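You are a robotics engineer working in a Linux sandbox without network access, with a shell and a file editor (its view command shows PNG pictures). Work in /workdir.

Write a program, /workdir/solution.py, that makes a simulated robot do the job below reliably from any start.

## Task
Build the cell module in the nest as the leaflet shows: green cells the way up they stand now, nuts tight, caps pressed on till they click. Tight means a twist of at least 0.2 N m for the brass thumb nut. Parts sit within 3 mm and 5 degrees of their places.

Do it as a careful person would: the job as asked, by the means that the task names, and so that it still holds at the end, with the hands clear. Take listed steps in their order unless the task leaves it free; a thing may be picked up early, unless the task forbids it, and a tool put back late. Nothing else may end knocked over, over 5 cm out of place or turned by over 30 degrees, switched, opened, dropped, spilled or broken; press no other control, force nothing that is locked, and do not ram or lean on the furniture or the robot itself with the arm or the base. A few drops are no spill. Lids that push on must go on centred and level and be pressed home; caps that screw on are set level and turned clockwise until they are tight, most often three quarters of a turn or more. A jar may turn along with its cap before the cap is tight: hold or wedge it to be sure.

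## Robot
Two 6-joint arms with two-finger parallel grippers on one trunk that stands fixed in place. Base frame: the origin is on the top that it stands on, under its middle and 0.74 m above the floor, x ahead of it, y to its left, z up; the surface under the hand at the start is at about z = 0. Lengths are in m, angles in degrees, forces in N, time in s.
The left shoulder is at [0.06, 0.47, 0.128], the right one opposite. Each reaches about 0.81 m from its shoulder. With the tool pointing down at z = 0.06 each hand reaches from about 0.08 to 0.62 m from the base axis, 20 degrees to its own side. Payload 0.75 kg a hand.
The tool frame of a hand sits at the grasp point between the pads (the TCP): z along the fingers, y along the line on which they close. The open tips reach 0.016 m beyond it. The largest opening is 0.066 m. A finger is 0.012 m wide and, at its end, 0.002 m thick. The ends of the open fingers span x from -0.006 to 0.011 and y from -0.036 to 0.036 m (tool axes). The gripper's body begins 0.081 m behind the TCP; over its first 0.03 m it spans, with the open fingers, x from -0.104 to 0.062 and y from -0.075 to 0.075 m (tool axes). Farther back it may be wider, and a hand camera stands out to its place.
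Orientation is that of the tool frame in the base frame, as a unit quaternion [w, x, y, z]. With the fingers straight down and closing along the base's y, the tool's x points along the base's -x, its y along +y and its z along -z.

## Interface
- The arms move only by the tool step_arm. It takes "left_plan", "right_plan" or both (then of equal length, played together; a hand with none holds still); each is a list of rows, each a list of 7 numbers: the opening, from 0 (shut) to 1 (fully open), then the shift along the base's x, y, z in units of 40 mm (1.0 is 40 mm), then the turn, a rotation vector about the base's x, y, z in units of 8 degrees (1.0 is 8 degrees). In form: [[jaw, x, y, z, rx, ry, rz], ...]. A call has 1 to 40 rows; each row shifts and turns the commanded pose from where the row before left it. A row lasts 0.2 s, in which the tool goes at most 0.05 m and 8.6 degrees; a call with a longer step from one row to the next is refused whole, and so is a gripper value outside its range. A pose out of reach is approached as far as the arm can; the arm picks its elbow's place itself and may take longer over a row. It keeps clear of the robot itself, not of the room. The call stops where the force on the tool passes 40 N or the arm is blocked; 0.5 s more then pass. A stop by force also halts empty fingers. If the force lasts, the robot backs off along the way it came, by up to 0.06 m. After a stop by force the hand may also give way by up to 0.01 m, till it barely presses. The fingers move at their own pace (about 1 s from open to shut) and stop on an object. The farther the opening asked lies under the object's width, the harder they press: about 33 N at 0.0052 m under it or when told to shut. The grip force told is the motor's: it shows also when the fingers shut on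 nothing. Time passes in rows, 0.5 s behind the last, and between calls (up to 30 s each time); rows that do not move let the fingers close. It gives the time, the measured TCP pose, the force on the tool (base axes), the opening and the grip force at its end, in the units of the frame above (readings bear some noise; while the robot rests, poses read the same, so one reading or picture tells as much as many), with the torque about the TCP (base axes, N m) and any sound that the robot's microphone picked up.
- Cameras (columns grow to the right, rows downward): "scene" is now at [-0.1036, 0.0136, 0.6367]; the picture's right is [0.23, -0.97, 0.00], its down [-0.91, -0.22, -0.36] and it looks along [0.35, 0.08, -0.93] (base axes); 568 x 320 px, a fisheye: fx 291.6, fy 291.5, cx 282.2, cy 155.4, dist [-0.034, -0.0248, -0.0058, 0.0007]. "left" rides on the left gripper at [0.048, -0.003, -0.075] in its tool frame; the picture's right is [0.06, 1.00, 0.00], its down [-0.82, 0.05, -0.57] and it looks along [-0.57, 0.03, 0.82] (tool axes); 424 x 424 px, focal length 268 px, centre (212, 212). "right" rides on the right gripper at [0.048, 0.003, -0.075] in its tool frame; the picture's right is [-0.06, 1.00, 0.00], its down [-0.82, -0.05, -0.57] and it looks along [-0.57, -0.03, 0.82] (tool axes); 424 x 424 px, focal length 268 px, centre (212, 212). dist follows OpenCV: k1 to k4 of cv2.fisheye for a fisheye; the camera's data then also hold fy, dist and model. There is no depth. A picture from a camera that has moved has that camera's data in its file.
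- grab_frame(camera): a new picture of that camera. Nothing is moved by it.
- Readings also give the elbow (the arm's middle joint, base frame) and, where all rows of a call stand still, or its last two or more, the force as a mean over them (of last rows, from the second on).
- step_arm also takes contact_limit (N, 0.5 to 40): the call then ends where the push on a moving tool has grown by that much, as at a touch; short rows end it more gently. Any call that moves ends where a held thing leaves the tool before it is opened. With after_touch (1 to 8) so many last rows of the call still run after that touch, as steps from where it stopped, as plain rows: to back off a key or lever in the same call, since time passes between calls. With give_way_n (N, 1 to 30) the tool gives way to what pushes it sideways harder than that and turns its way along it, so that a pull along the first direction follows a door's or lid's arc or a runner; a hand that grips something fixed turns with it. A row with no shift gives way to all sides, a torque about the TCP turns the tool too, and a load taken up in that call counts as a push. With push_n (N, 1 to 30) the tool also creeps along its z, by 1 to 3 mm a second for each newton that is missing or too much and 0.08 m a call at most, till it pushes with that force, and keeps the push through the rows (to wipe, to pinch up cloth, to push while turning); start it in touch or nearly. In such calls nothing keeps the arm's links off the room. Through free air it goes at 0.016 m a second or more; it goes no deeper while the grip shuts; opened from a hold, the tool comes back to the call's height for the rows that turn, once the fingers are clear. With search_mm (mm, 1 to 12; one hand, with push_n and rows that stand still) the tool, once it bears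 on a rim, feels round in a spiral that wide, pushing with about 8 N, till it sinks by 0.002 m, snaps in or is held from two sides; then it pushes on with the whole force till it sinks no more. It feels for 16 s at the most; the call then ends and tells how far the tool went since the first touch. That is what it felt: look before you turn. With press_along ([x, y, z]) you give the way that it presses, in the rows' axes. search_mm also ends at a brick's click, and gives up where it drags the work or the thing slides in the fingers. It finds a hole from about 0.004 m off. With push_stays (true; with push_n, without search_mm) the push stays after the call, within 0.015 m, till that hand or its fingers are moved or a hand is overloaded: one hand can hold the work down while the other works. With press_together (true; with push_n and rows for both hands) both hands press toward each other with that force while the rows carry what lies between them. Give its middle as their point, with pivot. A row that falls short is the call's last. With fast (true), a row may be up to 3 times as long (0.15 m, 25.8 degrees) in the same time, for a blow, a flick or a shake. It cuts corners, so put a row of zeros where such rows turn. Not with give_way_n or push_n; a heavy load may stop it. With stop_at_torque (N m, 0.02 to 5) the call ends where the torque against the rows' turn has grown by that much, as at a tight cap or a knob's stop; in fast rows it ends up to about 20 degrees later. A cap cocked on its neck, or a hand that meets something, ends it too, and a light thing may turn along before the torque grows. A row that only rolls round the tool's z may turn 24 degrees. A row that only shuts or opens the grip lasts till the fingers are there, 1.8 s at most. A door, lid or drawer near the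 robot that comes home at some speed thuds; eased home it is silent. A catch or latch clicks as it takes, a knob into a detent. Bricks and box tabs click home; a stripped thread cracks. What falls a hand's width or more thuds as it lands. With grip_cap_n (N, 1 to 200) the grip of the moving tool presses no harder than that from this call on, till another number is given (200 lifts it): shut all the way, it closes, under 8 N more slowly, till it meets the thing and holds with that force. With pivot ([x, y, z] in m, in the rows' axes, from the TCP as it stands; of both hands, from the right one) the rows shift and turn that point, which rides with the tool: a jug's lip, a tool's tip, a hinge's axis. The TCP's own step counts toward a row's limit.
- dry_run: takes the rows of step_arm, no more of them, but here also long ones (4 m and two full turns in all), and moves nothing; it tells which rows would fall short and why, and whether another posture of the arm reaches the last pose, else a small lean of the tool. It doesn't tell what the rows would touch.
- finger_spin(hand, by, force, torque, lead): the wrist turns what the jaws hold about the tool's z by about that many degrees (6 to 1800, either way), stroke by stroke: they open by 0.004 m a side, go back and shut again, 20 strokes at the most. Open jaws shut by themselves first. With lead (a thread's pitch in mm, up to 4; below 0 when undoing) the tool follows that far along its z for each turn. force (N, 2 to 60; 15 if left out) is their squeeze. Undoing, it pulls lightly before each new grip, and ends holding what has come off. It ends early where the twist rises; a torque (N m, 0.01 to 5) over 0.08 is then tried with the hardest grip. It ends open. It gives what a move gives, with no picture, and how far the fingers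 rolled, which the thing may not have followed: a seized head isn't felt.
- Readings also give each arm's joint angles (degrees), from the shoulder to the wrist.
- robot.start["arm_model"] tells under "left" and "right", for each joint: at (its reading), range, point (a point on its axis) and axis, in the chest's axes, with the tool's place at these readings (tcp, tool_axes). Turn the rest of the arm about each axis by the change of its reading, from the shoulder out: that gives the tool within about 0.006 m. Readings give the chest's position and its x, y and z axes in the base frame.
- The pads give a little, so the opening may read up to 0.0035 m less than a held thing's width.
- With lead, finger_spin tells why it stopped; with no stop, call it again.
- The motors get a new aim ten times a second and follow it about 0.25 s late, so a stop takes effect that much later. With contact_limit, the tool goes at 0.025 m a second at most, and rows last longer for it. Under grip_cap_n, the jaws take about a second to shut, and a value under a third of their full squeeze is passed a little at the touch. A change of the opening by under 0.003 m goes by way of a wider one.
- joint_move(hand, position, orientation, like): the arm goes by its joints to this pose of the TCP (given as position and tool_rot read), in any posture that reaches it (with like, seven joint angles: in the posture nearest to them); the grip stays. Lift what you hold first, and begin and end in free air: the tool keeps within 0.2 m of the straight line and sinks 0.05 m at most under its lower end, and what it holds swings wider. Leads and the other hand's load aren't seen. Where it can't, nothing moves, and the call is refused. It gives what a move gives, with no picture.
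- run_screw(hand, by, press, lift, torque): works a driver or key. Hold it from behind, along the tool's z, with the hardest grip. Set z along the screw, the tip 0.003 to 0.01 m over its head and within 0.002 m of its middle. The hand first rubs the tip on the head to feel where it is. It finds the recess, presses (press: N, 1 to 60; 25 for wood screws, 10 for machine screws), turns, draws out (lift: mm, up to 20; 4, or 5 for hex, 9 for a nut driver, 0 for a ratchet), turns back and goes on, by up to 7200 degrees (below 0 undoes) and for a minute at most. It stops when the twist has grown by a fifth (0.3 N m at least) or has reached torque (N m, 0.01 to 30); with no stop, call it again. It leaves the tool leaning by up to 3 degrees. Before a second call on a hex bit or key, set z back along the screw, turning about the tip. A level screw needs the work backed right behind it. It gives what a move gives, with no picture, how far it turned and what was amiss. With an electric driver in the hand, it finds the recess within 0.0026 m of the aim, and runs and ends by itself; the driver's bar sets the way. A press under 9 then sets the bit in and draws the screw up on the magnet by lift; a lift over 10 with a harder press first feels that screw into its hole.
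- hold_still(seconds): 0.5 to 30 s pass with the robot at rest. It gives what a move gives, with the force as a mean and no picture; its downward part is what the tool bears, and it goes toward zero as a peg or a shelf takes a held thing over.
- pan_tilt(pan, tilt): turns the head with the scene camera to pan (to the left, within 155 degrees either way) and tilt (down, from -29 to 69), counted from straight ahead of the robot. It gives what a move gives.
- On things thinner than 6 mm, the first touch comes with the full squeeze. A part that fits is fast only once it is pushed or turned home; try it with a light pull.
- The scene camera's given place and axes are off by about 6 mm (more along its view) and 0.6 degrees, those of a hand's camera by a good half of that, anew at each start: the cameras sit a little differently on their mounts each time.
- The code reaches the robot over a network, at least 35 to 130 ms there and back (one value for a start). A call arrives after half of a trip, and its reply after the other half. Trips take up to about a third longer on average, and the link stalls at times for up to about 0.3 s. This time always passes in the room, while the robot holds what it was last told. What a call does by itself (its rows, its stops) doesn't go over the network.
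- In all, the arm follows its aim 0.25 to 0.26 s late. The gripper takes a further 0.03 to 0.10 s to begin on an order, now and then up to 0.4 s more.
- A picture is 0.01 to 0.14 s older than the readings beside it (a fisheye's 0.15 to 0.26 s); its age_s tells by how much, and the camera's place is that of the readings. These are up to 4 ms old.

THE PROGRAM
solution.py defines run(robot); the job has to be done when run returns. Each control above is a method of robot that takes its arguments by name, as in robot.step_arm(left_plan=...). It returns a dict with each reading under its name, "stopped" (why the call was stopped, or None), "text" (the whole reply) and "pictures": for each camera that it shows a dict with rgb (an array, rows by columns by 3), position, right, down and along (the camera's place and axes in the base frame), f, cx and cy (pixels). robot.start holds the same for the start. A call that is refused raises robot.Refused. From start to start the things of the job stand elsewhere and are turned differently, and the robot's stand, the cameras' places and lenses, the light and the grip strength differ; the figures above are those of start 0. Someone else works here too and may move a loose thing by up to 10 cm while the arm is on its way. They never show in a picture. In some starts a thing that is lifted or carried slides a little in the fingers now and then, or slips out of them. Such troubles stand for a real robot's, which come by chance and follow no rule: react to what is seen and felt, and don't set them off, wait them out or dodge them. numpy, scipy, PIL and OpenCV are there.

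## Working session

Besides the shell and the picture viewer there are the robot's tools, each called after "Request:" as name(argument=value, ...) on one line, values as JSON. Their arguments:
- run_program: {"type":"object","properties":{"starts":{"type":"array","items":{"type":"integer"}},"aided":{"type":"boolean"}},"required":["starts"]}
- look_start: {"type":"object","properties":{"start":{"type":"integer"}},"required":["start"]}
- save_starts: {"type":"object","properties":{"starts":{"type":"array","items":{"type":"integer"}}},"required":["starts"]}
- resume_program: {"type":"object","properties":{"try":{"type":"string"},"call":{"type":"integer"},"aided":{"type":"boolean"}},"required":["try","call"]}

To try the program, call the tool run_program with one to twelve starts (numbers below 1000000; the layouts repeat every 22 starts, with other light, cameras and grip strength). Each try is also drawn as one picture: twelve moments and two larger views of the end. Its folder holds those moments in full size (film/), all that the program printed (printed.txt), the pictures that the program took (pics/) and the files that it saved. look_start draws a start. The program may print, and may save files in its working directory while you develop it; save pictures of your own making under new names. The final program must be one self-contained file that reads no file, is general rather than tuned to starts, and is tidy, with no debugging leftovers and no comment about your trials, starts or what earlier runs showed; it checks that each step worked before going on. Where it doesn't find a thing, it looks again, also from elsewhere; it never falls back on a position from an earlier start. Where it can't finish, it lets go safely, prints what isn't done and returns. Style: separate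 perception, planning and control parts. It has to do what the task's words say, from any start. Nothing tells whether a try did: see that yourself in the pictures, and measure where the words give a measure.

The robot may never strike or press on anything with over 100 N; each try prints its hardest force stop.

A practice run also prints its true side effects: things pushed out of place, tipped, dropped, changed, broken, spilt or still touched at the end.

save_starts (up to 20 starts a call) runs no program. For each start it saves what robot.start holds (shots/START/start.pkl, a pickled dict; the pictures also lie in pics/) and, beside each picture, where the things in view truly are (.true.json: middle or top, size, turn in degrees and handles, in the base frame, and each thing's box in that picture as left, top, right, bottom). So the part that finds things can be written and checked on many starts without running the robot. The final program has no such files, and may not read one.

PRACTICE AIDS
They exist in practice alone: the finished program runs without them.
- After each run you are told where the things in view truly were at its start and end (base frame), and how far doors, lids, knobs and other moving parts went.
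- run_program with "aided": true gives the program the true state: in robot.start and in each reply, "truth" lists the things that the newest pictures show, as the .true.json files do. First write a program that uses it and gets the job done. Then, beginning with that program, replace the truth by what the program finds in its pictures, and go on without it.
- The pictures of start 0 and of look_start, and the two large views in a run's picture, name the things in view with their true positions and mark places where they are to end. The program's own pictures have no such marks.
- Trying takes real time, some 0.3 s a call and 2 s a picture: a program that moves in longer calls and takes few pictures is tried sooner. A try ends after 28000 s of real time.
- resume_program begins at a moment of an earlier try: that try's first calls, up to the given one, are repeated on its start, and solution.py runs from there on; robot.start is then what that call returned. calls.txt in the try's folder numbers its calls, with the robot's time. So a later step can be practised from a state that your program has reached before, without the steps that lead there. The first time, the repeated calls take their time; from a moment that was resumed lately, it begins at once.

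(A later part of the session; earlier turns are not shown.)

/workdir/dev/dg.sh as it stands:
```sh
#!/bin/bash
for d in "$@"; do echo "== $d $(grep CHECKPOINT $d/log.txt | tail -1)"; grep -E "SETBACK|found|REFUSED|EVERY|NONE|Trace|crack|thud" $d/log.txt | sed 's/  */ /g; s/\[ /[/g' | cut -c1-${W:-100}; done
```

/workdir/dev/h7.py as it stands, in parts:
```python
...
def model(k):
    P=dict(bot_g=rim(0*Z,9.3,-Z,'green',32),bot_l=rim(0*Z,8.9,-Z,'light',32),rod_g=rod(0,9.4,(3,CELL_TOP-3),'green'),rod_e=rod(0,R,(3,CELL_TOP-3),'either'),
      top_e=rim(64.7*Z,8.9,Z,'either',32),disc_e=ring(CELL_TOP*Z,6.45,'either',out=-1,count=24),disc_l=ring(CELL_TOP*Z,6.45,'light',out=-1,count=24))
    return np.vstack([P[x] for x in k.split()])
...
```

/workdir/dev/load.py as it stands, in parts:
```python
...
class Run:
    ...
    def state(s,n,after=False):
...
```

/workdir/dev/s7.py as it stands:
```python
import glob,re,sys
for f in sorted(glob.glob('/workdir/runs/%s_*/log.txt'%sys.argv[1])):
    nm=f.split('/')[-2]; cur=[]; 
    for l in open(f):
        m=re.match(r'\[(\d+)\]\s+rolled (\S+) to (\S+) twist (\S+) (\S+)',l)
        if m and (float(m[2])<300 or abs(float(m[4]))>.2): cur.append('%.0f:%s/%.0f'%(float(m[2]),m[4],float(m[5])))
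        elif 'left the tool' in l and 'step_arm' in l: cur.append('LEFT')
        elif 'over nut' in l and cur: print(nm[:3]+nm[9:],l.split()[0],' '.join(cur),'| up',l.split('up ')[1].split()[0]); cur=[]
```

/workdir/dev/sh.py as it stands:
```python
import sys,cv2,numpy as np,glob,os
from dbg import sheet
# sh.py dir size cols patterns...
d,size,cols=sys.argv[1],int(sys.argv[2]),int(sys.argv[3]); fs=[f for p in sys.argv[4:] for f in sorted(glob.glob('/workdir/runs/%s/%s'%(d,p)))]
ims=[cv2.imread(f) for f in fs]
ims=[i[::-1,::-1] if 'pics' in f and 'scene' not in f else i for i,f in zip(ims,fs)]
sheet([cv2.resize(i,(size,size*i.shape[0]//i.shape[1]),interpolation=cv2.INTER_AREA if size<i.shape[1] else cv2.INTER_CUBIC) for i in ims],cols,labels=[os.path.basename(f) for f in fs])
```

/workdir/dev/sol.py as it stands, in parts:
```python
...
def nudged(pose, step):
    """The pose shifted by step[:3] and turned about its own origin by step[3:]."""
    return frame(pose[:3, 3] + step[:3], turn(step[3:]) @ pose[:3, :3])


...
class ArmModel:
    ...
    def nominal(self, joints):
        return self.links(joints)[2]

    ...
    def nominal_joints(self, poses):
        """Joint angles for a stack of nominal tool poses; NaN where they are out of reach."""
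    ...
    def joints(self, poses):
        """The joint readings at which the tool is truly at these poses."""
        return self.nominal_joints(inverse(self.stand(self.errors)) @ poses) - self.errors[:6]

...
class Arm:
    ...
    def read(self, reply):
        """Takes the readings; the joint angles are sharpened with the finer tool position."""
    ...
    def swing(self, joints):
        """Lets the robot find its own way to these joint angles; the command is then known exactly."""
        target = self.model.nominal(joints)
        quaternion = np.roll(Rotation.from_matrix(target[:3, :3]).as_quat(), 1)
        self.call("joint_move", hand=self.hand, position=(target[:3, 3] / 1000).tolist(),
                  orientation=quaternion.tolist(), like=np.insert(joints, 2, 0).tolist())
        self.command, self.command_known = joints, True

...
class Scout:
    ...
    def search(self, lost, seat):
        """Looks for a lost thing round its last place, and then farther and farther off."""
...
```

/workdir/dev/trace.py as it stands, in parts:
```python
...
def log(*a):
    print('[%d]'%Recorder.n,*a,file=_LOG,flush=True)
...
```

```bash
cd /workdir && bash dev/dg.sh runs/032* | uniq -f1 -c | head -60; python dev/s7.py '032'
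```

```text
      1 == runs/032_start23 [696] CHECKPOINT end cpu 162
      1 [212] SETBACK the cell slipped out of the fingers
      1 [223] found cell 0.91 [540.6 212.2 0. ] [-0. -0. 0.] tilt 0
      1 [368] SETBACK the plate slipped out of the fingers
      1 [379] found plate 0.81 [333.7 -382.8 -0. ] [-0. -0. 127.6] tilt 0
      1 == runs/032_start30 [643] CHECKPOINT end cpu 157
      1 [85] found nut 0.76 [372.2 128.8 3.2] [-30.5 16.6 60.9] tilt 33
      1 [85] found copper bar 0.81 [411.1 3.9 12.6] [-3.6 -35.7 -168.5] tilt 24
      1 == runs/032_start31 [638] CHECKPOINT end cpu 152
      1 == runs/032_start33 [739] CHECKPOINT end cpu 186
      1 [85] found black cap 0.77 [85. -88.2 17.8] [92.5 154.4 -0. ] tilt 180
      1 [94] SETBACK the carrier slipped out of the fingers
      1 [105] found carrier 0.82 [264.8 -308.6 -0. ] [-0. 0. 96.2] tilt 0
      1 [243] SETBACK the cell slipped out of the fingers
      1 [254] found cell 0.85 [100. 288.5 8.9] [-8.8 89.7 8.8] tilt 90
      1 [359] SETBACK the cell slipped out of the fingers
      1 [371] found cell 0.90 [127.7 384.6 8.9] [-6.8 89.8 6.8] tilt 90
      1 == runs/032_start49 [1315] CHECKPOINT end cpu 254
      1 [413] SETBACK the aluminium bar is not where it was
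      1 [422] found aluminium bar 0.83 [79. -156.9 -0. ] [-0. -0. -134.7] tilt 0
      1 [604] SETBACK the nut does not sit in its seat
      1 [605] >> step_arm ('', ['heard: thud'])
      2 [622] EVERYWHERE ['nut']
      1 [752] SETBACK the nut cannot be found
      1 [768] EVERYWHERE ['nut']
      1 [824] SETBACK the nut cannot be found
      1 [841] EVERYWHERE ['nut']
      1 [897] SETBACK the nut cannot be found
      1 [914] EVERYWHERE ['nut']
      1 [970] SETBACK the nut cannot be found
      1 [987] EVERYWHERE ['nut']
      1 [1043] SETBACK the nut cannot be found
      1 [1060] EVERYWHERE ['nut']
      1 [1116] SETBACK the nut cannot be found
      1 [1132] EVERYWHERE ['nut']
      1 [1188] SETBACK the nut cannot be found
      1 [1206] EVERYWHERE ['nut']
      1 [1262] SETBACK the nut cannot be found
      1 [1280] EVERYWHERE ['nut']
      1 [1280] SETBACK the nut cannot be found
      1 [1297] EVERYWHERE ['nut']
      1 [1297] SETBACK the nut cannot be found
      1 [1315] EVERYWHERE ['nut']
      1 [1315] SETBACK the nut cannot be found
03223 [491] LEFT | up 9.5
03223 [552] 286:-0.18/26 0:0.19/26 4:0.06/26 1:0.31/26 3:0.24/25 2:0.25/25 2:0.25/25 2:0.25/25 2:0.33/25 4:0.20/24 | up 2.0
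03223 [562] 14:-0.21/25 -0:0.14/25 2:0.28/25 2:0.37/25 | up 4.2
03223 [652] 35:-0.19/25 -0:0.23/25 2:0.27/25 2:0.27/25 2:0.29/25 2:0.30/25 2:0.43/25 | up 1.4
03230 [487] 304:-0.34/25 -0:0.14/25 1:0.40/25 2:0.43/25 | up 2.8
03230 [583] 294:-0.27/25 -0:0.10/25 2:0.28/25 2:0.34/25 3:0.34/25 2:0.36/25 2:0.38/25 2:0.44/25 | up 1.8
03231 [504] 302:-0.25/25 -0:0.18/25 1:0.34/25 2:0.36/25 2:0.37/25 3:0.40/25 2:0.34/25 4:0.16/25 2:0.34/25 3:0.23/25 | up 1.6
03231 [514] 10:-0.22/25 -0:0.25/25 1:0.34/25 2:0.47/25 | up 2.3
03231 [594] 298:-0.23/25 -0:0.16/25 2:0.32/25 3:0.33/25 2:0.34/25 2:0.41/25 2:0.40/25 3:0.21/25 2:0.41/25 2:0.43/25 | up 3.4
03233 [522] LEFT LEFT | up 8.5
03233 [578] 297:-0.16/25 -0:0.24/25 2:0.34/25 2:0.42/25 | up 1.1
03233 [667] 46:-0.20/25 -0:0.17/25 2:0.31/25 2:0.39/25 2:0.41/25 3:0.38/25 2:0.41/25 2:0.37/25 3:0.35/26 3:0.30/26 | up 1.9
03233 [683] 4:-0.15/26 0:0.19/26 1:0.34/26 3:0.25/26 2:0.25/26 3:0.05/26 3:0.03/25 2:0.11/25 2:0.16/25 2:0.24/25 | up 2.1
03233 [692] 2:-0.10/25 -0:0.22/25 2:0.37/25 | up 1.6
03249 [535] 290:-0.08/26 0:0.30/26 2:0.29/26 2:0.33/26 3:0.28/26 2:0.23/26 3:0.17/26 2:0.22/25 2:0.23/25 2:0.26/25 | up 3.1
03249 [553] 20:-0.11/25 -0:0.21/25 2:0.31/25 3:0.30/26 2:0.28/26 3:0.29/26 3:0.23/26 4:0.06/25 1:0.19/25 3:0.12/25 | up 3.7
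03249 [571] 26:-0.10/25 0:0.21/25 2:0.27/26 3:0.21/26 2:0.20/25 2:0.19/25 3:0.08/25 3:0.12/25 2:0.24/25 2:0.18/25 | up 3.9
03249 [582] 5:-0.26/25 -0:0.16/25 1:0.34/25 | up 3.9
```

```bash
cd /workdir && awk -F'[][]' '$2>=582 && $2<=624' runs/032_start49/log.txt | sed 's/  */ /g' | cut -c1-230; ls runs/032_start49/o059* runs/032_start49/o060*; cd dev; python sh.py 032_start49 424 3 'o059*' 'o060*'
```

```text
[582] over nut 0.70 [-0.05 -0.48 3.93 0.06 -0.08 0. ] side 0.5 up 3.9 ptp 0.0 slack [ 0.51 -0.56 1.7 ]
[582] CHECKPOINT 17 nut t=0 cpu 153
[582] PLAN nut right cost 0.72 final [ 62.6 -55.9 0. ] [ 0. 0. 149.3] lean 22 22 grip [-4.2 0. 19.2] [ 0. 157.5 0. ] open 40 40
[585] confirm nut True 0.58 [-0.21 0.4 -0. 0. -0. 0. ]
[590] shut 25.7 [ 0.2 -2. 4.6]
[593] sight 0.60 moved [-0.13 -0.33 -0.14 -0.07 -0.33 0.14] slack [-0.74 -0.44 1.29] off [-3.53 -2.27 58.06 -0.04 -0.32 0.01]
[594] bring [-1.69 -2.17 25.85 -0.24 -0.39 0.11] [ 0. -0.9 4.2]
[595] sight 0.61 moved [-0.05 -0.05 -0.16 0.03 -0.68 -0.02] slack [-0.49 0.44 0.25] off [-1.05 -1.39 25.11 0.47 -0.74 -0.25]
[596] bring [-0.6 -2.66 18.19 -0.54 -0.33 -0.16] [-4.4 -5.6 -0.8]
[597] bring [ 2.89 -0.9 18.19 -0.29 -0.38 -0.08] [-3.5 -7.5 -0.7]
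[598] bring [-2.87 -0.44 14.26 -0.28 0.01 0.38] [3.7 4.9 2. ]
[599] >> step_arm stopped in row 4 (right hand): the force on the tool changed by as much as 
[599] bring [-1.27 3.01 12.59 1.08 -0.58 0.6 ] [0.7 1.6 0.2]
[600] sight 0.59 moved [ 0.01 -0.04 -0.24 0.15 1.11 -0.16] slack [-0.16 0.78 -1.05] off [-1.08 3.42 11.63 0.05 -0.33 0.89]
[604] over nut 0.00 [-0.17 0.25 1.23 -0.06 0.07 0. ] side 0.3 up 1.2 ptp 0.0 slack [-1.26 0.02 1.12]
[604] SETBACK the nut does not sit in its seat
[604] FORGET nut [ 221.4 -132.9 85.2] [-0. 0.1 61. ]
[604] CHECKPOINT 17 nut t=0 cpu 155
[605] >> step_arm ('', ['heard: thud'])
[613] over nut 0.00 [-0.7 -0.05 2.82 -0.07 0.14 0. ] side 0.7 up 2.8 ptp 0.1 slack [0. 0. 0.]
[622] over nut 0.00 [ 0.07 0.58 1.9 0.06 -0.14 -0. ] side 0.6 up 1.9 ptp 0.1 slack [0. 0. 0.]
[622] EVERYWHERE ['nut']
runs/032_start49/o0593_sight.jpg
runs/032_start49/o0595_sight.jpg
runs/032_start49/o0600_sight.jpg
runs/032_start49/o0604_over.jpg
```

View /workdir/tmp/m.png

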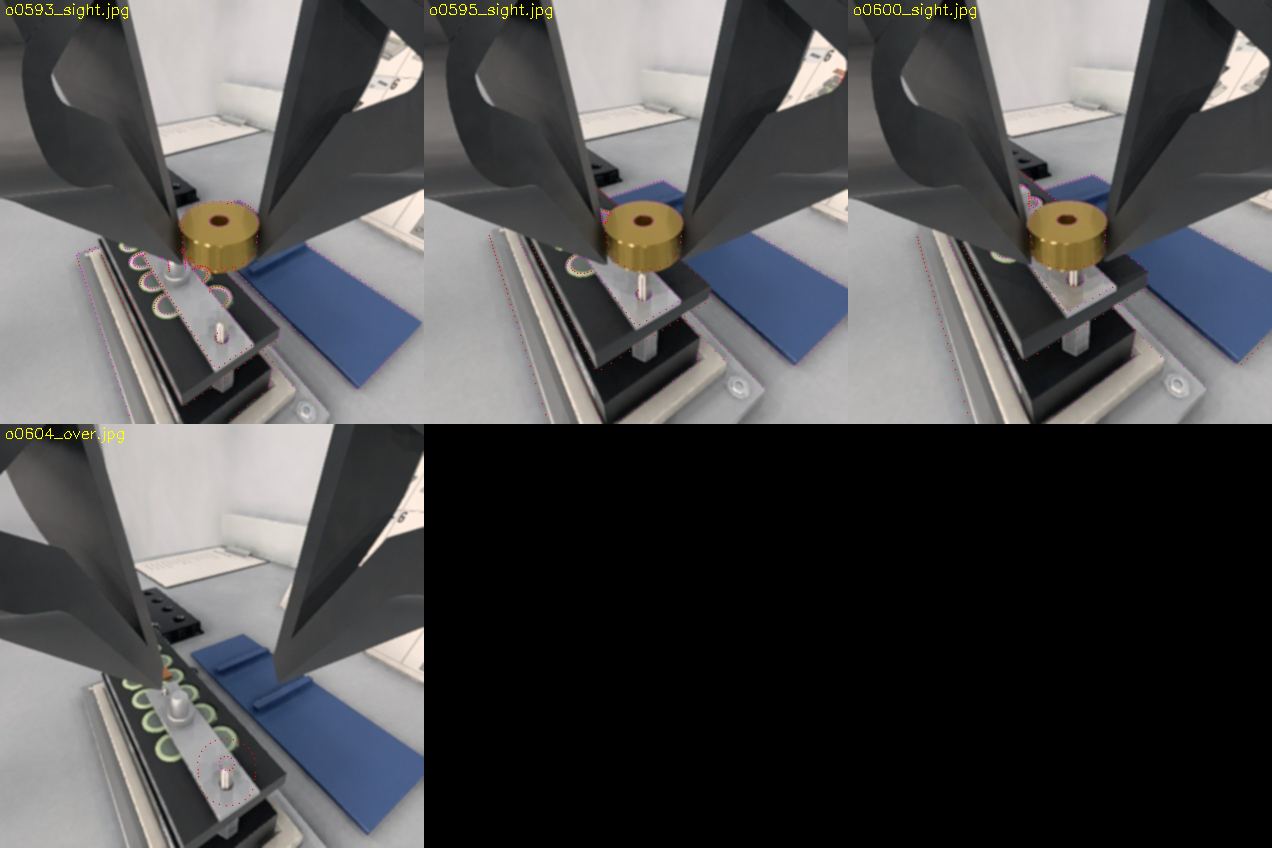

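```bash
cd /workdir/dev && cat > s15.py <<'EOF'
import glob,re,sys,numpy as np,collections
num=lambda s:np.array(s.split(),float)
rel=collections.defaultdict(list); lineup=collections.defaultdict(list)
for f in sorted(glob.glob('/workdir/runs/02[5-9]_*/log.txt')+glob.glob('/workdir/runs/03[2-9]_*/log.txt')):
    nm=f.split('/')[-2]; L=[l for l in open(f)]; name=None; last=None; brings=[]
    for l in L:
        if m:=re.search(r'PLAN (.*) (left|right) cost \S+ (final|via)',l): name,hand,final=m[1],m[2],m[3]=='final'; last=None; brings=[]
        elif m:=re.search(r'sight (\S+) .* off \[(.*)\]',l):
            last=num(m[2])
            if name and final and len(brings)>=2:
                k=[b for b in brings if b[2]>{'cell':26,'nut':13,'plate':26,'carrier':10}.get(name,16 if 'bar' in name else 12)+.8]
                if k: lineup[nm,hand].append(np.hypot(*k[-1][:2]))
            brings=[]
        elif m:=re.search(r'bring \[(.*?)\]',l): brings.append(num(m[1]))
        elif (m:=re.search(r'over (.*?) (\d\.\d\d) .* side (\S+) up (\S+) ptp (\S+)',l)) and last is not None and m[1]==name:
            rel[name.split()[-1]].append((np.hypot(*last[:2]),last[2],float(m[2]),float(m[4]),nm[:3]+nm[9:])); last=None
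for k,v in rel.items():
    a=np.array([x[:4] for x in v]); print(k,len(v),'lateral',np.percentile(a[:,0],[50,90,97,100]).round(1),'height',np.percentile(a[:,1],[0,10,50,90,97,100]).round(1))
    print('    ',[tuple(np.round(x[:4],1).tolist())+(x[4],) for x in sorted(v,key=lambda x:-x[0])[:5]])
print(' '.join('%s%s:%.1f/%.1f'%(k[0][:3]+k[0][9:],k[1][0],np.median(v),max(v)) for k,v in lineup.items()))
a=np.concatenate(list(lineup.values())); print(len(a),np.percentile(a,[50,75,90,97,100]).round(1))
EOF
python s15.py; cat > b9.py <<'EOF'
from load import *
np.set_printoptions(precision=2,suppress=True,linewidth=200)
R=Run(sys.argv[1]); lo,hi=int(sys.argv[2]),int(sys.argv[3]); b=R.state(lo); cmd={}
for n,(name,kw,r) in enumerate(R.rec[:hi+1]):
    if 'clock' not in r: continue
    before=[a.joints for a in b.rig.arms]
    for a in b.rig.arms: a.read(r)
    for a,j0 in zip(b.rig.arms,before):
        if name=='joint_move' and kw['hand']==a.hand: cmd[a.hand]=a.model.nominal(np.delete(kw['like'],2))
        if name=='step_arm' and a.hand+'_plan' in kw and a.hand in cmd:
            c0=a.model.nominal_joints(cmd[a.hand])
            for row in kw[a.hand+'_plan']: cmd[a.hand]=nudged(cmd[a.hand],np.array(row[1:])*np.repeat([40,8],3))
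            c=a.model.nominal_joints(cmd[a.hand])
            if n>=lo: print(n,len(kw[a.hand+'_plan']),'cmd moved',c-c0,'moved',a.joints-j0,'lead',c-a.joints,a.joints.round(0) if n==lo else '')
EOF
python b9.py 032_start49 592 599
```

```text
carrier 34 lateral [0.7 1.3 1.6 2.5] height [-1.2 -1.  -0.4  0.   0.3  1.2]
     [(2.5, -0.2, 0.3, 8.2, '02510'), (1.6, -0.1, 0.7, 0.1, '02922'), (1.6, 0.1, 0.7, 0.5, '02516'), (1.3, -0.5, 0.7, -1.4, '02641'), (1.2, -0.4, 0.8, -0.2, '02840')]
cell 404 lateral [0.7 1.4 2.  5.6] height [ 4.  11.2 13.1 14.5 15.4 18.6]
     [(5.6, 11.7, 0.8, 0.4, '02519'), (5.4, 12.3, 0.7, 0.4, '02641'), (4.2, 11.9, 0.8, 1.6, '02858'), (4.0, 16.0, 0.8, 0.6, '02637'), (3.7, 4.0, 0.8, -0.6, '02954')]
plate 30 lateral [1.3 1.8 2.1 2.5] height [-2.3 -1.  -0.1  1.   1.6  1.6]
     [(2.5, 0.6, 0.8, 0.1, '03233'), (2.0, 0.0, 0.8, 1.0, '02761'), (2.0, -0.7, 0.8, 1.5, '02518'), (1.8, 0.1, 0.8, 0.2, '02858'), (1.8, -0.5, 0.8, 1.4, '03231')]
bar 58 lateral [1.  1.8 2.2 2.6] height [-2.2  0.   1.6  2.4  3.4  4. ]
     [(2.6, -0.5, 0.8, -1.7, '02858'), (2.3, 0.4, 0.9, 0.6, '03233'), (2.2, 2.2, 0.6, 1.3, '02519'), (1.9, 1.0, 0.8, 1.2, '02925'), (1.9, 1.9, 0.5, 1.9, '02962')]
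nut 51 lateral [0.6 1.2 2.5 3.6] height [ 6.6  7.6  8.7  9.8 10.8 11.6]
     [(3.6, 11.6, 0.0, 1.2, '03249'), (2.8, 11.5, 0.6, 8.8, '02824'), (2.3, 8.7, 0.6, 9.6, '03230'), (2.2, 8.5, 0.6, 11.0, '02840'), (1.3, 9.1, 0.7, 11.4, '02748')]
cap 43 lateral [1.1 1.9 2.6 3.9] height [-0.5  0.3  1.7  2.6  3.7  4.3]
     [(3.9, 4.3, 0.2, -0.0, '02629'), (2.6, 3.8, 0.5, 2.8, '03230'), (2.4, 0.2, 0.8, 2.0, '02828'), (2.0, 1.4, 0.8, 2.9, '02925'), (1.9, 2.7, 0.7, 1.9, '02748')]
02510r:0.4/1.7 02510l:1.8/3.1 02515r:0.5/0.9 02515l:1.2/1.3 02516r:1.1/1.4 02516l:0.4/1.8 02518r:1.0/1.5 02518l:0.5/1.0 02519r:0.6/1.1 02519l:0.6/1.6 0252r:0.6/2.8 0252l:0.5/1.5 02526r:0.6/0.8 02526l:0.7/2.3 02535r:1.9/1.9 02535l:0.6/4.7 0257r:1.1/1.3 0257l:1.0/1.8 02629r:0.8/2.0 02629l:0.5/1.5 02632r:0.7/1.7 02632l:0.6/6.6 02637r:0.5/2.1 02637l:0.4/1.0 02639r:0.8/1.4 02639l:0.6/1.1 02641r:0.5/0.8 02641l:0.6/1.4 02720r:0.7/1.2 02720l:0.6/4.3 02721r:0.4/1.0 02721l:0.6/1.1 02748r:0.7/1.6 02748l:0.5/1.7 02751r:0.5/1.1 02751l:0.4/3.2 02761r:0.6/1.6 02761l:0.6/2.3 02824r:0.7/1.6 02824l:0.7/1.5 02828r:1.0/2.4 02828l:0.5/1.5 02840r:1.2/2.6 02840l:0.7/1.7 02857r:1.3/1.6 02857l:0.5/1.7 02858r:0.8/8.0 02858l:0.7/2.1 02922r:0.3/1.3 02922l:0.6/1.5 02925r:0.6/0.8 02925l:0.6/1.3 02949r:1.2/2.0 02949l:0.5/1.7 02954r:0.6/1.9 02954l:0.7/4.5 02962r:0.9/5.5 02962l:0.7/6.3 03223r:0.4/1.1 03223l:0.4/1.6 03230r:0.7/2.9 03230l:0.6/0.8 03231r:0.8/2.2 03231l:1.1/2.3 03233r:0.8/4.1 03233l:0.5/2.1 03249r:0.6/2.9 03249l:0.8/1.3
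695 [0.6 0.9 1.5 2.3 8. ]
592 17 cmd moved [-13.77 -22.85   8.59 -29.06  -3.11  91.61] moved [-13.6  -23.57   7.92 -29.27  -1.54  92.12] lead [-0.83 -0.92 -0.69  0.5  -0.21 -0.65] [ 66. -10. 118.  -4.  50.  11.]
594 3 cmd moved [-0.26  3.4   3.93  0.3  -6.11 -0.28] moved [-0.17  2.44  3.99 -0.42 -6.27  0.28] lead [-0.91  0.04 -0.74  1.21 -0.05 -1.21] 
596 2 cmd moved [-0.21  0.82 -0.52  0.22  0.3  -0.49] moved [-0.18  1.02  0.04  0.08  0.01 -0.32] lead [-0.95 -0.16 -1.3   1.35  0.25 -1.38] 
597 2 cmd moved [-0.2   0.25 -0.22 -0.03 -0.85 -0.02] moved [-0.53  0.42 -0.39  0.38 -0.31 -0.8 ] lead [-0.62 -0.33 -1.13  0.95 -0.29 -0.6 ] 
598 2 cmd moved [ 0.95 -0.26  1.32  0.22 -0.36 -0.06] moved [ 0.68  0.04  0.73  0.33 -0.61  0.13] lead [-0.35 -0.63 -0.55  0.85 -0.04 -0.78] 
599 4 cmd moved [-0.38  1.26  1.33  0.08 -2.29 -0.02] moved [-0.09  0.05  0.73  0.1  -2.27 -0.28] lead [-0.64  0.57  0.05  0.82 -0.05 -0.52] 
```

```bash
cd /workdir/dev && python - <<'EOF'
from load import *
R=Run('032_start49')
for n,(name,kw,r) in enumerate(R.rec[:600]):
    if n>380 and ((name=='joint_move' and kw['hand']=='right') or (name=='step_arm' and 'right_plan' in kw and r['stopped'])): print(n,name,(r['stopped'] or '')[:90])
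EOF
python b9.py 032_start49 396 596 | awk '{print}' | sed 's/cmd moved.*lead/lead/' | awk 'NR%3==1' | tail -32
```

```text
599 step_arm stopped in row 4 (right hand): the force on the tool changed by as much as was asked; the 
485 15 lead [ 0.23 -0.64 -0.49 -0.08 -0.12  0.6 ] 
489 1 lead [ 0.24 -0.62 -0.61 -0.07 -0.03  0.26] 
493 1 lead [-0.08 -1.58 -0.27  0.15 -0.11 -0.19] 
496 15 lead [ 0.16 -1.29 -0.54  0.02 -0.02  0.45] 
500 1 lead [ 0.33 -0.46 -0.52 -0.27 -0.16  0.13] 
503 15 lead [ 0.2  -0.62 -0.48 -0.07  0.05  0.46] 
507 2 lead [ 0.22 -1.84 -0.82 -0.24  0.13  0.29] 
510 1 lead [ 0.04 -1.58 -0.73  0.02 -0.03 -0.28] 
514 1 lead [ 0.1  -0.18 -0.3   0.15  0.05  0.05] 
517 15 lead [ 0.2  -0.42 -0.51  0.03 -0.12  0.11] 
521 1 lead [ 0.33 -1.63 -0.42 -0.23 -0.48  0.03] 
524 1 lead [  0.34  -1.52  -0.65  -0.05  -0.13 -28.33] 
527 1 lead [  0.43  -1.5   -0.68  -0.03   0.28 -28.04] 
530 1 lead [  0.3   -1.54  -0.6    0.21   0.47 -28.09] 
534 15 lead [ 0.11 -0.8  -0.41 -0.17 -0.    0.57] 
538 2 lead [-0.11 -1.58 -0.21  0.05 -0.3  -0.01] 
541 1 lead [  -0.1    -1.49   -0.39    0.02    0.1  -298.51] 
544 1 lead [  -0.11   -1.49   -0.34   -0.06    0.09 -299.15] 
547 1 lead [  -0.4    -1.53   -0.26    0.05    0.22 -297.42] 
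550 1 lead [-0.3  -1.55 -0.29 -0.18  0.29 63.18] 
555 2 lead [ 0.14 -0.48 -0.86 -0.15  0.23 -0.05] 
558 40 lead [   0.07   -1.6    -0.41   -0.1     0.47 -290.18] 
561 1 lead [   0.01   -1.58   -0.42   -0.15    0.55 -292.68] 
564 1 lead [  -0.14   -1.56   -0.45   -0.29    0.67 -292.03] 
567 1 lead [-0.37 -1.52 -0.51 -0.3   0.66 67.52] 
572 2 lead [-0.07 -1.36 -1.11 -0.12  0.72 -0.2 ] 
575 1 lead [ 0.03 -1.47 -0.26  0.18  0.15 -0.01] 
578 1 lead [  -0.15   -1.56   -0.15   -0.01    0.68 -315.12] 
583 20 lead [-0.09 -0.77 -0.13 -0.02  0.33 -0.16] 
587 2 lead [-0.24 -0.07 -0.64 -0.    0.6   0.42] 
590 1 lead [-0.35 -0.38 -0.72 -0.32  1.02  0.74] 
594 3 lead [-0.91  0.04 -0.74  1.21 -0.05 -1.21] 
```

```bash
cd /workdir && wc -l src/* && cat src/48_seats.py src/50_control.py
```

```text
   232 src/10_geometry.py
   271 src/20_shapes.py
   144 src/25_robot.py
   302 src/30_views.py
   271 src/35_finding.py
   176 src/40_bench.py
   350 src/45_planning.py
    96 src/48_seats.py
   194 src/50_control.py
   264 src/60_handling.py
   214 src/70_job.py
  2514 total
# ======================================================================================
# Planning: the module as the leaflet shows it
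# ======================================================================================


class Seat:
    """A place in the module: the part's pose in the frame of what bears it, the height above that
    pose at which it first meets something, the height at which it is let go, and by how much it
    may stand proud after that."""

    def __init__(self, name, bearer, pose, mouth, release=0.0, proud=4.2):
        self.name, self.bearer, self.pose = name, bearer, pose
        self.mouth, self.release, self.proud = mouth, release, proud

    def goal(self, bench):
        return bench.named(self.bearer)[0].pose @ self.pose

    def holds(self, bench, thing):
        misses = thing.corners - thing.at(like_pose(thing, self.goal(bench), thing.pose)).corners
        return (thing.name == self.name and length(misses[:, :2]).max() < 4
                and misses[:, 2].mean() < self.proud and np.ptp(misses[:, 2]) < 5)


PLATE_Z, BAR_Z = STUD_SHOULDER, STUD_SHOULDER + PLATE_TOP
BAR_X, NUT_Z, CAP_Z = STUD_X - BAR_STUD_X, BAR_Z + BAR_TOP, BAR_Z + POST_FOOT
SEATS = [Seat("carrier", "nest", level(0, 0, NEST_FLOOR), NEST_TOP - NEST_FLOOR),
         *(Seat("cell", "carrier", level(x, y, POCKET_FLOOR), CARRIER_TOP - POCKET_FLOOR, 15, 6) for x, y in POCKETS),
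         Seat("plate", "carrier", level(0, 0, PLATE_Z), STUD_TOP - PLATE_Z),
         Seat("copper bar", "carrier", level(-BAR_X, 0, BAR_Z, 180), STUD_TOP - BAR_Z),
         Seat("aluminium bar", "carrier", level(BAR_X, 0, BAR_Z), STUD_TOP - BAR_Z),
         *(Seat("nut", "carrier", level(x, 0, NUT_Z), STUD_TOP - NUT_Z, 7.5, 12.5) for x in (-STUD_X, STUD_X)),
         Seat("black cap", "carrier", level(-BAR_X - POST_X, 0, CAP_Z), POST_TOP - POST_FOOT, 0, 4.5),
         Seat("red cap", "carrier", level(BAR_X + POST_X, 0, CAP_Z), POST_TOP - POST_FOOT, 0, 4.5)]


def like_pose(thing, goal, like):
    """The pose that is as good as the goal for a thing, and is turned most like a given one."""
    if thing.name in ROUND:
        upright = turn_onto(like[:3, 2], goal[:3, 2]) @ like[:3, :3]
        return frame(goal[:3, 3], upright)
    return min(likenesses(thing.name, goal), key=lambda pose: length(step_between(pose, like)))


def reaching_over(thing, others, margin=0.0, depth=0.0):
    """Those of the others that reach over a thing, or at most so deep into it."""
    terrain, found = Terrain([thing], thing.centre), []
    for other in others:
        points = carry(other.pose, other.shape.points)
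        heights = terrain.height(points, margin)
        if ((heights > 0) & (points[:, 2] > heights - depth)).any():
            found.append(other)
    return found


def topmost(thing, bench):
    """The thing itself or, if others lie on it, the one that has to be taken off first."""
    pile = [thing]
    while above := reaching_over(pile[-1], [other for other in bench.loose() if other not in pile]):
        pile.append(above[0])
    return pile[-1]


def finished_module(bench):
    carrier = make("carrier", SEATS[0].goal(bench))
    return [carrier, *(make(seat.name, carrier.pose @ seat.pose) for seat in SEATS[1:])]


def hemmed_in(bench, models):
    """The loose parts that would be hard to grip once the module stands in the nest."""
    fixed = bench.without(*bench.loose()) + finished_module(bench)
    return [thing for thing in bench.loose() if thing.name != "carrier"
            and Site(thing.name, likenesses(thing.name, thing.pose), grips_of(thing.name), fixed, models).costs.min() > 5]


def plan_clearing(bench, things, models):
    """A carry that takes the first of the things that can be moved to a free place."""
    moves = (plan_move(bench, [topmost(thing, bench)], None, models, finished_module(bench)) for thing in things)
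    return next(filter(None, moves), None)


def plan_for_seat(bench, seat, models):
    """The next carry towards filling a seat. It may clear away what would be hemmed in, or what
    lies in the seat, on the part, or too close beside it."""
    part = make(seat.name, seat.goal(bench))
    blockers = reaching_over(part, bench.loose(), 1.5, 2 * part.shape.centre[2] + 2)
    wanted = blockers or bench.loose(seat.name)
    ready = [thing for thing in wanted
             if thing.name == seat.name and topmost(thing, bench) is thing and set(blockers) <= {thing}]
    gaps = {thing: Obstacles(wanted).gaps(thing.corners, 40).min() for thing in bench.loose() if thing not in ready}
    goal, neighbours = shifted(part.pose, Z * seat.release), sorted((thing for thing in gaps if gaps[thing] < 40), key=gaps.get)
    return (not bench.module and plan_clearing(bench, hemmed_in(bench, models), models)
            or ready and plan_move(bench, ready, goal, models)
            or plan_clearing(bench, neighbours, models)
            or plan_move(bench, wanted[:1], None if blockers else goal, models))


# ======================================================================================
# Control: the arms
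# ======================================================================================

ROW_SHIFT, ROW_TURN, MOST_ROWS = 40.0, 8.0, 40

# By how much a joint's command must lead it, against friction and sag, to move it forwards or
# backwards. The shoulder's backward lead grows with the tool's distance.
FORWARD_LEAD = np.array([0.1, -0.32, -0.12, 0.15, 0.12, 0.15])
BACKWARD_LEAD = np.array([-0.1, 0, -0.72, -0.15, -0.22, -0.15])
BACKWARD_LEAD_PER_MM = np.array([0, -0.0032, 0, 0, 0, 0])
STANDING_LEAD = np.array([0, -0.8, -0.4, 0, 0, 0])


class Setback(Exception):
    """A step went wrong. The thing named with it, if any, has to be looked for again."""

    def __init__(self, reason, thing=None):
        super().__init__(reason)
        self.thing = thing


class Load:
    """A thing in the fingers: its pose in the tool's frame, and the opening that holds it."""

    def __init__(self, thing, in_hand, opening):
        self.thing, self.in_hand, self.opening = thing, in_hand, opening


class Arm:
    """One arm. It is told true tool poses, and turns them into commands for its soft joints."""

    def __init__(self, rig, hand):
        self.rig, self.hand, self.model = rig, hand, ArmModel(hand)
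        self.read(rig.robot.start)
        self.command, self.command_known, self.jaw, self.load = self.joints, False, 1.0, None
        self.model.mount = inverse(self.model.nominal(self.joints)) @ camera_pose(rig.robot.start["pictures"][hand])
        self.correction = np.eye(4)

    def read(self, reply):
        """Takes the readings; the joint angles are sharpened with the finer tool position."""
        joints = np.delete(reply[self.hand + "_joint angles"], 2)
        axes = Rotation.from_quat(np.roll(reply[self.hand + "_tool_rot"], -1)).as_matrix()
        tool = frame(1000 * np.array(reply[self.hand + "_position"]), axes)
        weights = np.array([10, 10, 10, 30, 30, 30.0])
        rows = np.vstack([self.model.jacobian(joints) * weights[:, None], 35 * np.eye(6)])
        misses = np.append(step_between(self.model.nominal(joints), tool) * weights, np.zeros(6))
        self.joints = joints + np.linalg.lstsq(rows, misses, rcond=None)[0]
        self.opening = 1000 * reply[self.hand + "_width"]
        self.twist = reply[self.hand + "_torque"][2]

    @property
    def pose(self):
        return self.correction @ self.model.tool(self.joints)

    def joints_for(self, pose):
        return self.model.joints(inverse(self.correction) @ pose)

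    def points(self, opening=None):
        """Points on the hand and on its load, in the tool's frame."""
        points = hand_points(opening or max(self.opening, self.jaw * FULL_OPENING))
        if self.load:
            return np.vstack([points, carry(self.load.in_hand, self.load.thing.shape.points)])
        return points

    def call(self, control, **arguments):
        """Calls the robot, and keeps track of the load."""
        reply = self.rig.call(control, **arguments)
        if self.load:
            thing = self.load.thing
            thing.pose = self.pose @ self.load.in_hand
            if self.opening < self.load.opening / 3 or "left the tool" in (reply["stopped"] or ""):
                self.load, self.command, self.command_known = None, self.joints, False
                raise Setback(f"the {thing.name} slipped out of the fingers", thing)
        return reply

    def swing(self, joints):
        """Lets the robot find its own way to these joint angles; the command is then known exactly."""
        target = self.model.nominal(joints)
        quaternion = np.roll(Rotation.from_matrix(target[:3, :3]).as_quat(), 1)
        self.call("joint_move", hand=self.hand, position=(target[:3, 3] / 1000).tolist(),
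                  orientation=quaternion.tolist(), like=np.insert(joints, 2, 0).tolist())
        self.command, self.command_known = joints, True

    def collect(self):
        """In free air, makes sure of the command again after a stop."""
        if not self.command_known:
            self.swing(self.joints + STANDING_LEAD)

    @property
    def rolled(self):
        """How far the hand is turned clockwise from the middle of its range."""
        return -self.model.side * self.joints[5]

    def run(self, commands, **options):
        """One row for each command. After a stop, the command lies where the tool got to."""
        for first in range(0, len(commands), MOST_ROWS):
            batch = np.array([self.command, *commands[first:first + MOST_ROWS]])
            aims = [self.model.nominal(command) for command in batch]
            steps = [step_between(a, b) / np.repeat([ROW_SHIFT, ROW_TURN], 3) for a, b in zip(aims, aims[1:])]
            plan = {self.hand + "_plan": [[self.jaw, *step.tolist()] for step in steps]}
            reply = self.call("step_arm", **plan, **options)
            self.command = batch[-1]
            if "out of reach" in reply["text"]:
                self.command, self.command_known = self.joints + STANDING_LEAD, False
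                raise Setback("the arm fell short")
            if "push_n" in options:
                self.command, self.command_known = self.joints, False
            elif reply["stopped"]:
                between = np.vstack([np.linspace(a, b, 30) for a, b in zip(batch, batch[1:])])
                here = self.model.nominal(self.joints)
                self.command = min(between, key=lambda command: length(step_between(here, self.model.nominal(command))))
                self.command_known = False
            if reply["stopped"]:
                break
        return reply

    def lead_for(self, start, end, lead):
        """The lead that takes the joints from start to end, given the lead that they have."""
        travel, radius = end - start, length(self.model.nominal(end)[:2, 3] - self.model.shoulder[:2])
        usual = np.where(travel > 0, FORWARD_LEAD, BACKWARD_LEAD + radius * BACKWARD_LEAD_PER_MM)
        least = np.where(travel > 0, np.maximum(lead, usual), np.minimum(lead, usual))
        wanted = least + 0.7 * ramp(np.abs(travel), 0.2, 0.8) * (usual - least)
        return lead + ramp(np.abs(travel), 0.02, 0.08) * (wanted - lead)

    def follow(self, legs, **options):
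        """Follows legs of joint angles."""
        if any(np.isnan(leg).any() for leg in legs):
            raise Setback("a pose is out of reach")
        joints, lead, commands = self.joints, np.clip(self.command - self.joints, -2.2, 1.0), []
        for leg in legs:
            wanted = self.lead_for(joints, leg[-1], lead)
            shares = ramp(np.arange(1, len(leg) + 1), 0, min(2, len(leg) / 2))
            commands += list(leg + lead + shares[:, None] * (wanted - lead))
            joints, lead = leg[-1], wanted
        rows = [self.command]
        for command in commands:
            step = step_between(self.model.nominal(rows[-1]), self.model.nominal(command))
            count = max(1, length(step[:3]) / (1.15 * ROW_SHIFT), length(step[3:]) / ROW_TURN)
            rows += list(np.linspace(rows[-1], command, math.ceil(count) + 1)[1:])
        return self.run(rows[1:], **options)

    def glide(self, pose, stride=14.0, **options):
        """Goes to a pose in a straight line, by so many millimetres a row."""
        start = self.pose
        step = step_between(start, pose)
        count = max(2, math.ceil(max(length(step[:3]) / stride, length(step[3:]) / LEG_TURN)))
        leg = self.joints_for(np.array([nudged(start, step * k / count) for k in range(1, count + 1)]))
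        return self.follow([leg[:max(1, np.isfinite(leg).all(1).sum())]], **options)

    def roll(self, angle, stride, **options):
        """Turns the hand clockwise, by so many degrees a row, with the last joint alone."""
        last = -self.model.side * angle * np.eye(6)[5]
        return self.run(np.linspace(self.command, self.command + last, math.ceil(abs(angle) / stride) + 1)[1:], **options)

    def set_fingers(self, opening):
        self.jaw = min(1.0, opening / FULL_OPENING)
        return self.run([self.command])

    def look(self):
        picture = self.rig.robot.grab_frame(camera=self.hand)["pictures"][self.hand]
        return View(picture, self.rig.bodies(self), self.model, self.joints, self.opening)


class Rig:
    """The robot: both arms and the head."""

    def __init__(self, robot):
        self.robot, self.heard = robot, ""
        self.arms = [Arm(self, hand) for hand in HANDS]
        self.models = [arm.model for arm in self.arms]

    def call(self, control, **arguments):
        try:
            reply = getattr(self.robot, control)(**arguments)
        except self.robot.Refused as refusal:
            raise Setback(f"the robot refused a move ({refusal})") from refusal
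        self.heard += reply.get("heard") or ""
        for arm in self.arms:
            arm.read(reply)
        return reply

    def other(self, arm):
        return self.arms[1 - self.arms.index(arm)]

    def look(self, pan, tilt):
        self.call("pan_tilt", pan=pan, tilt=tilt)
        self.call("hold_still", seconds=0.5)
        return View(self.robot.grab_frame(camera="scene")["pictures"]["scene"], self.bodies())

    def bodies(self, but=None):
        return [part for arm in self.arms if arm is not but for part in arm.model.body(arm.joints, arm.opening)]
```

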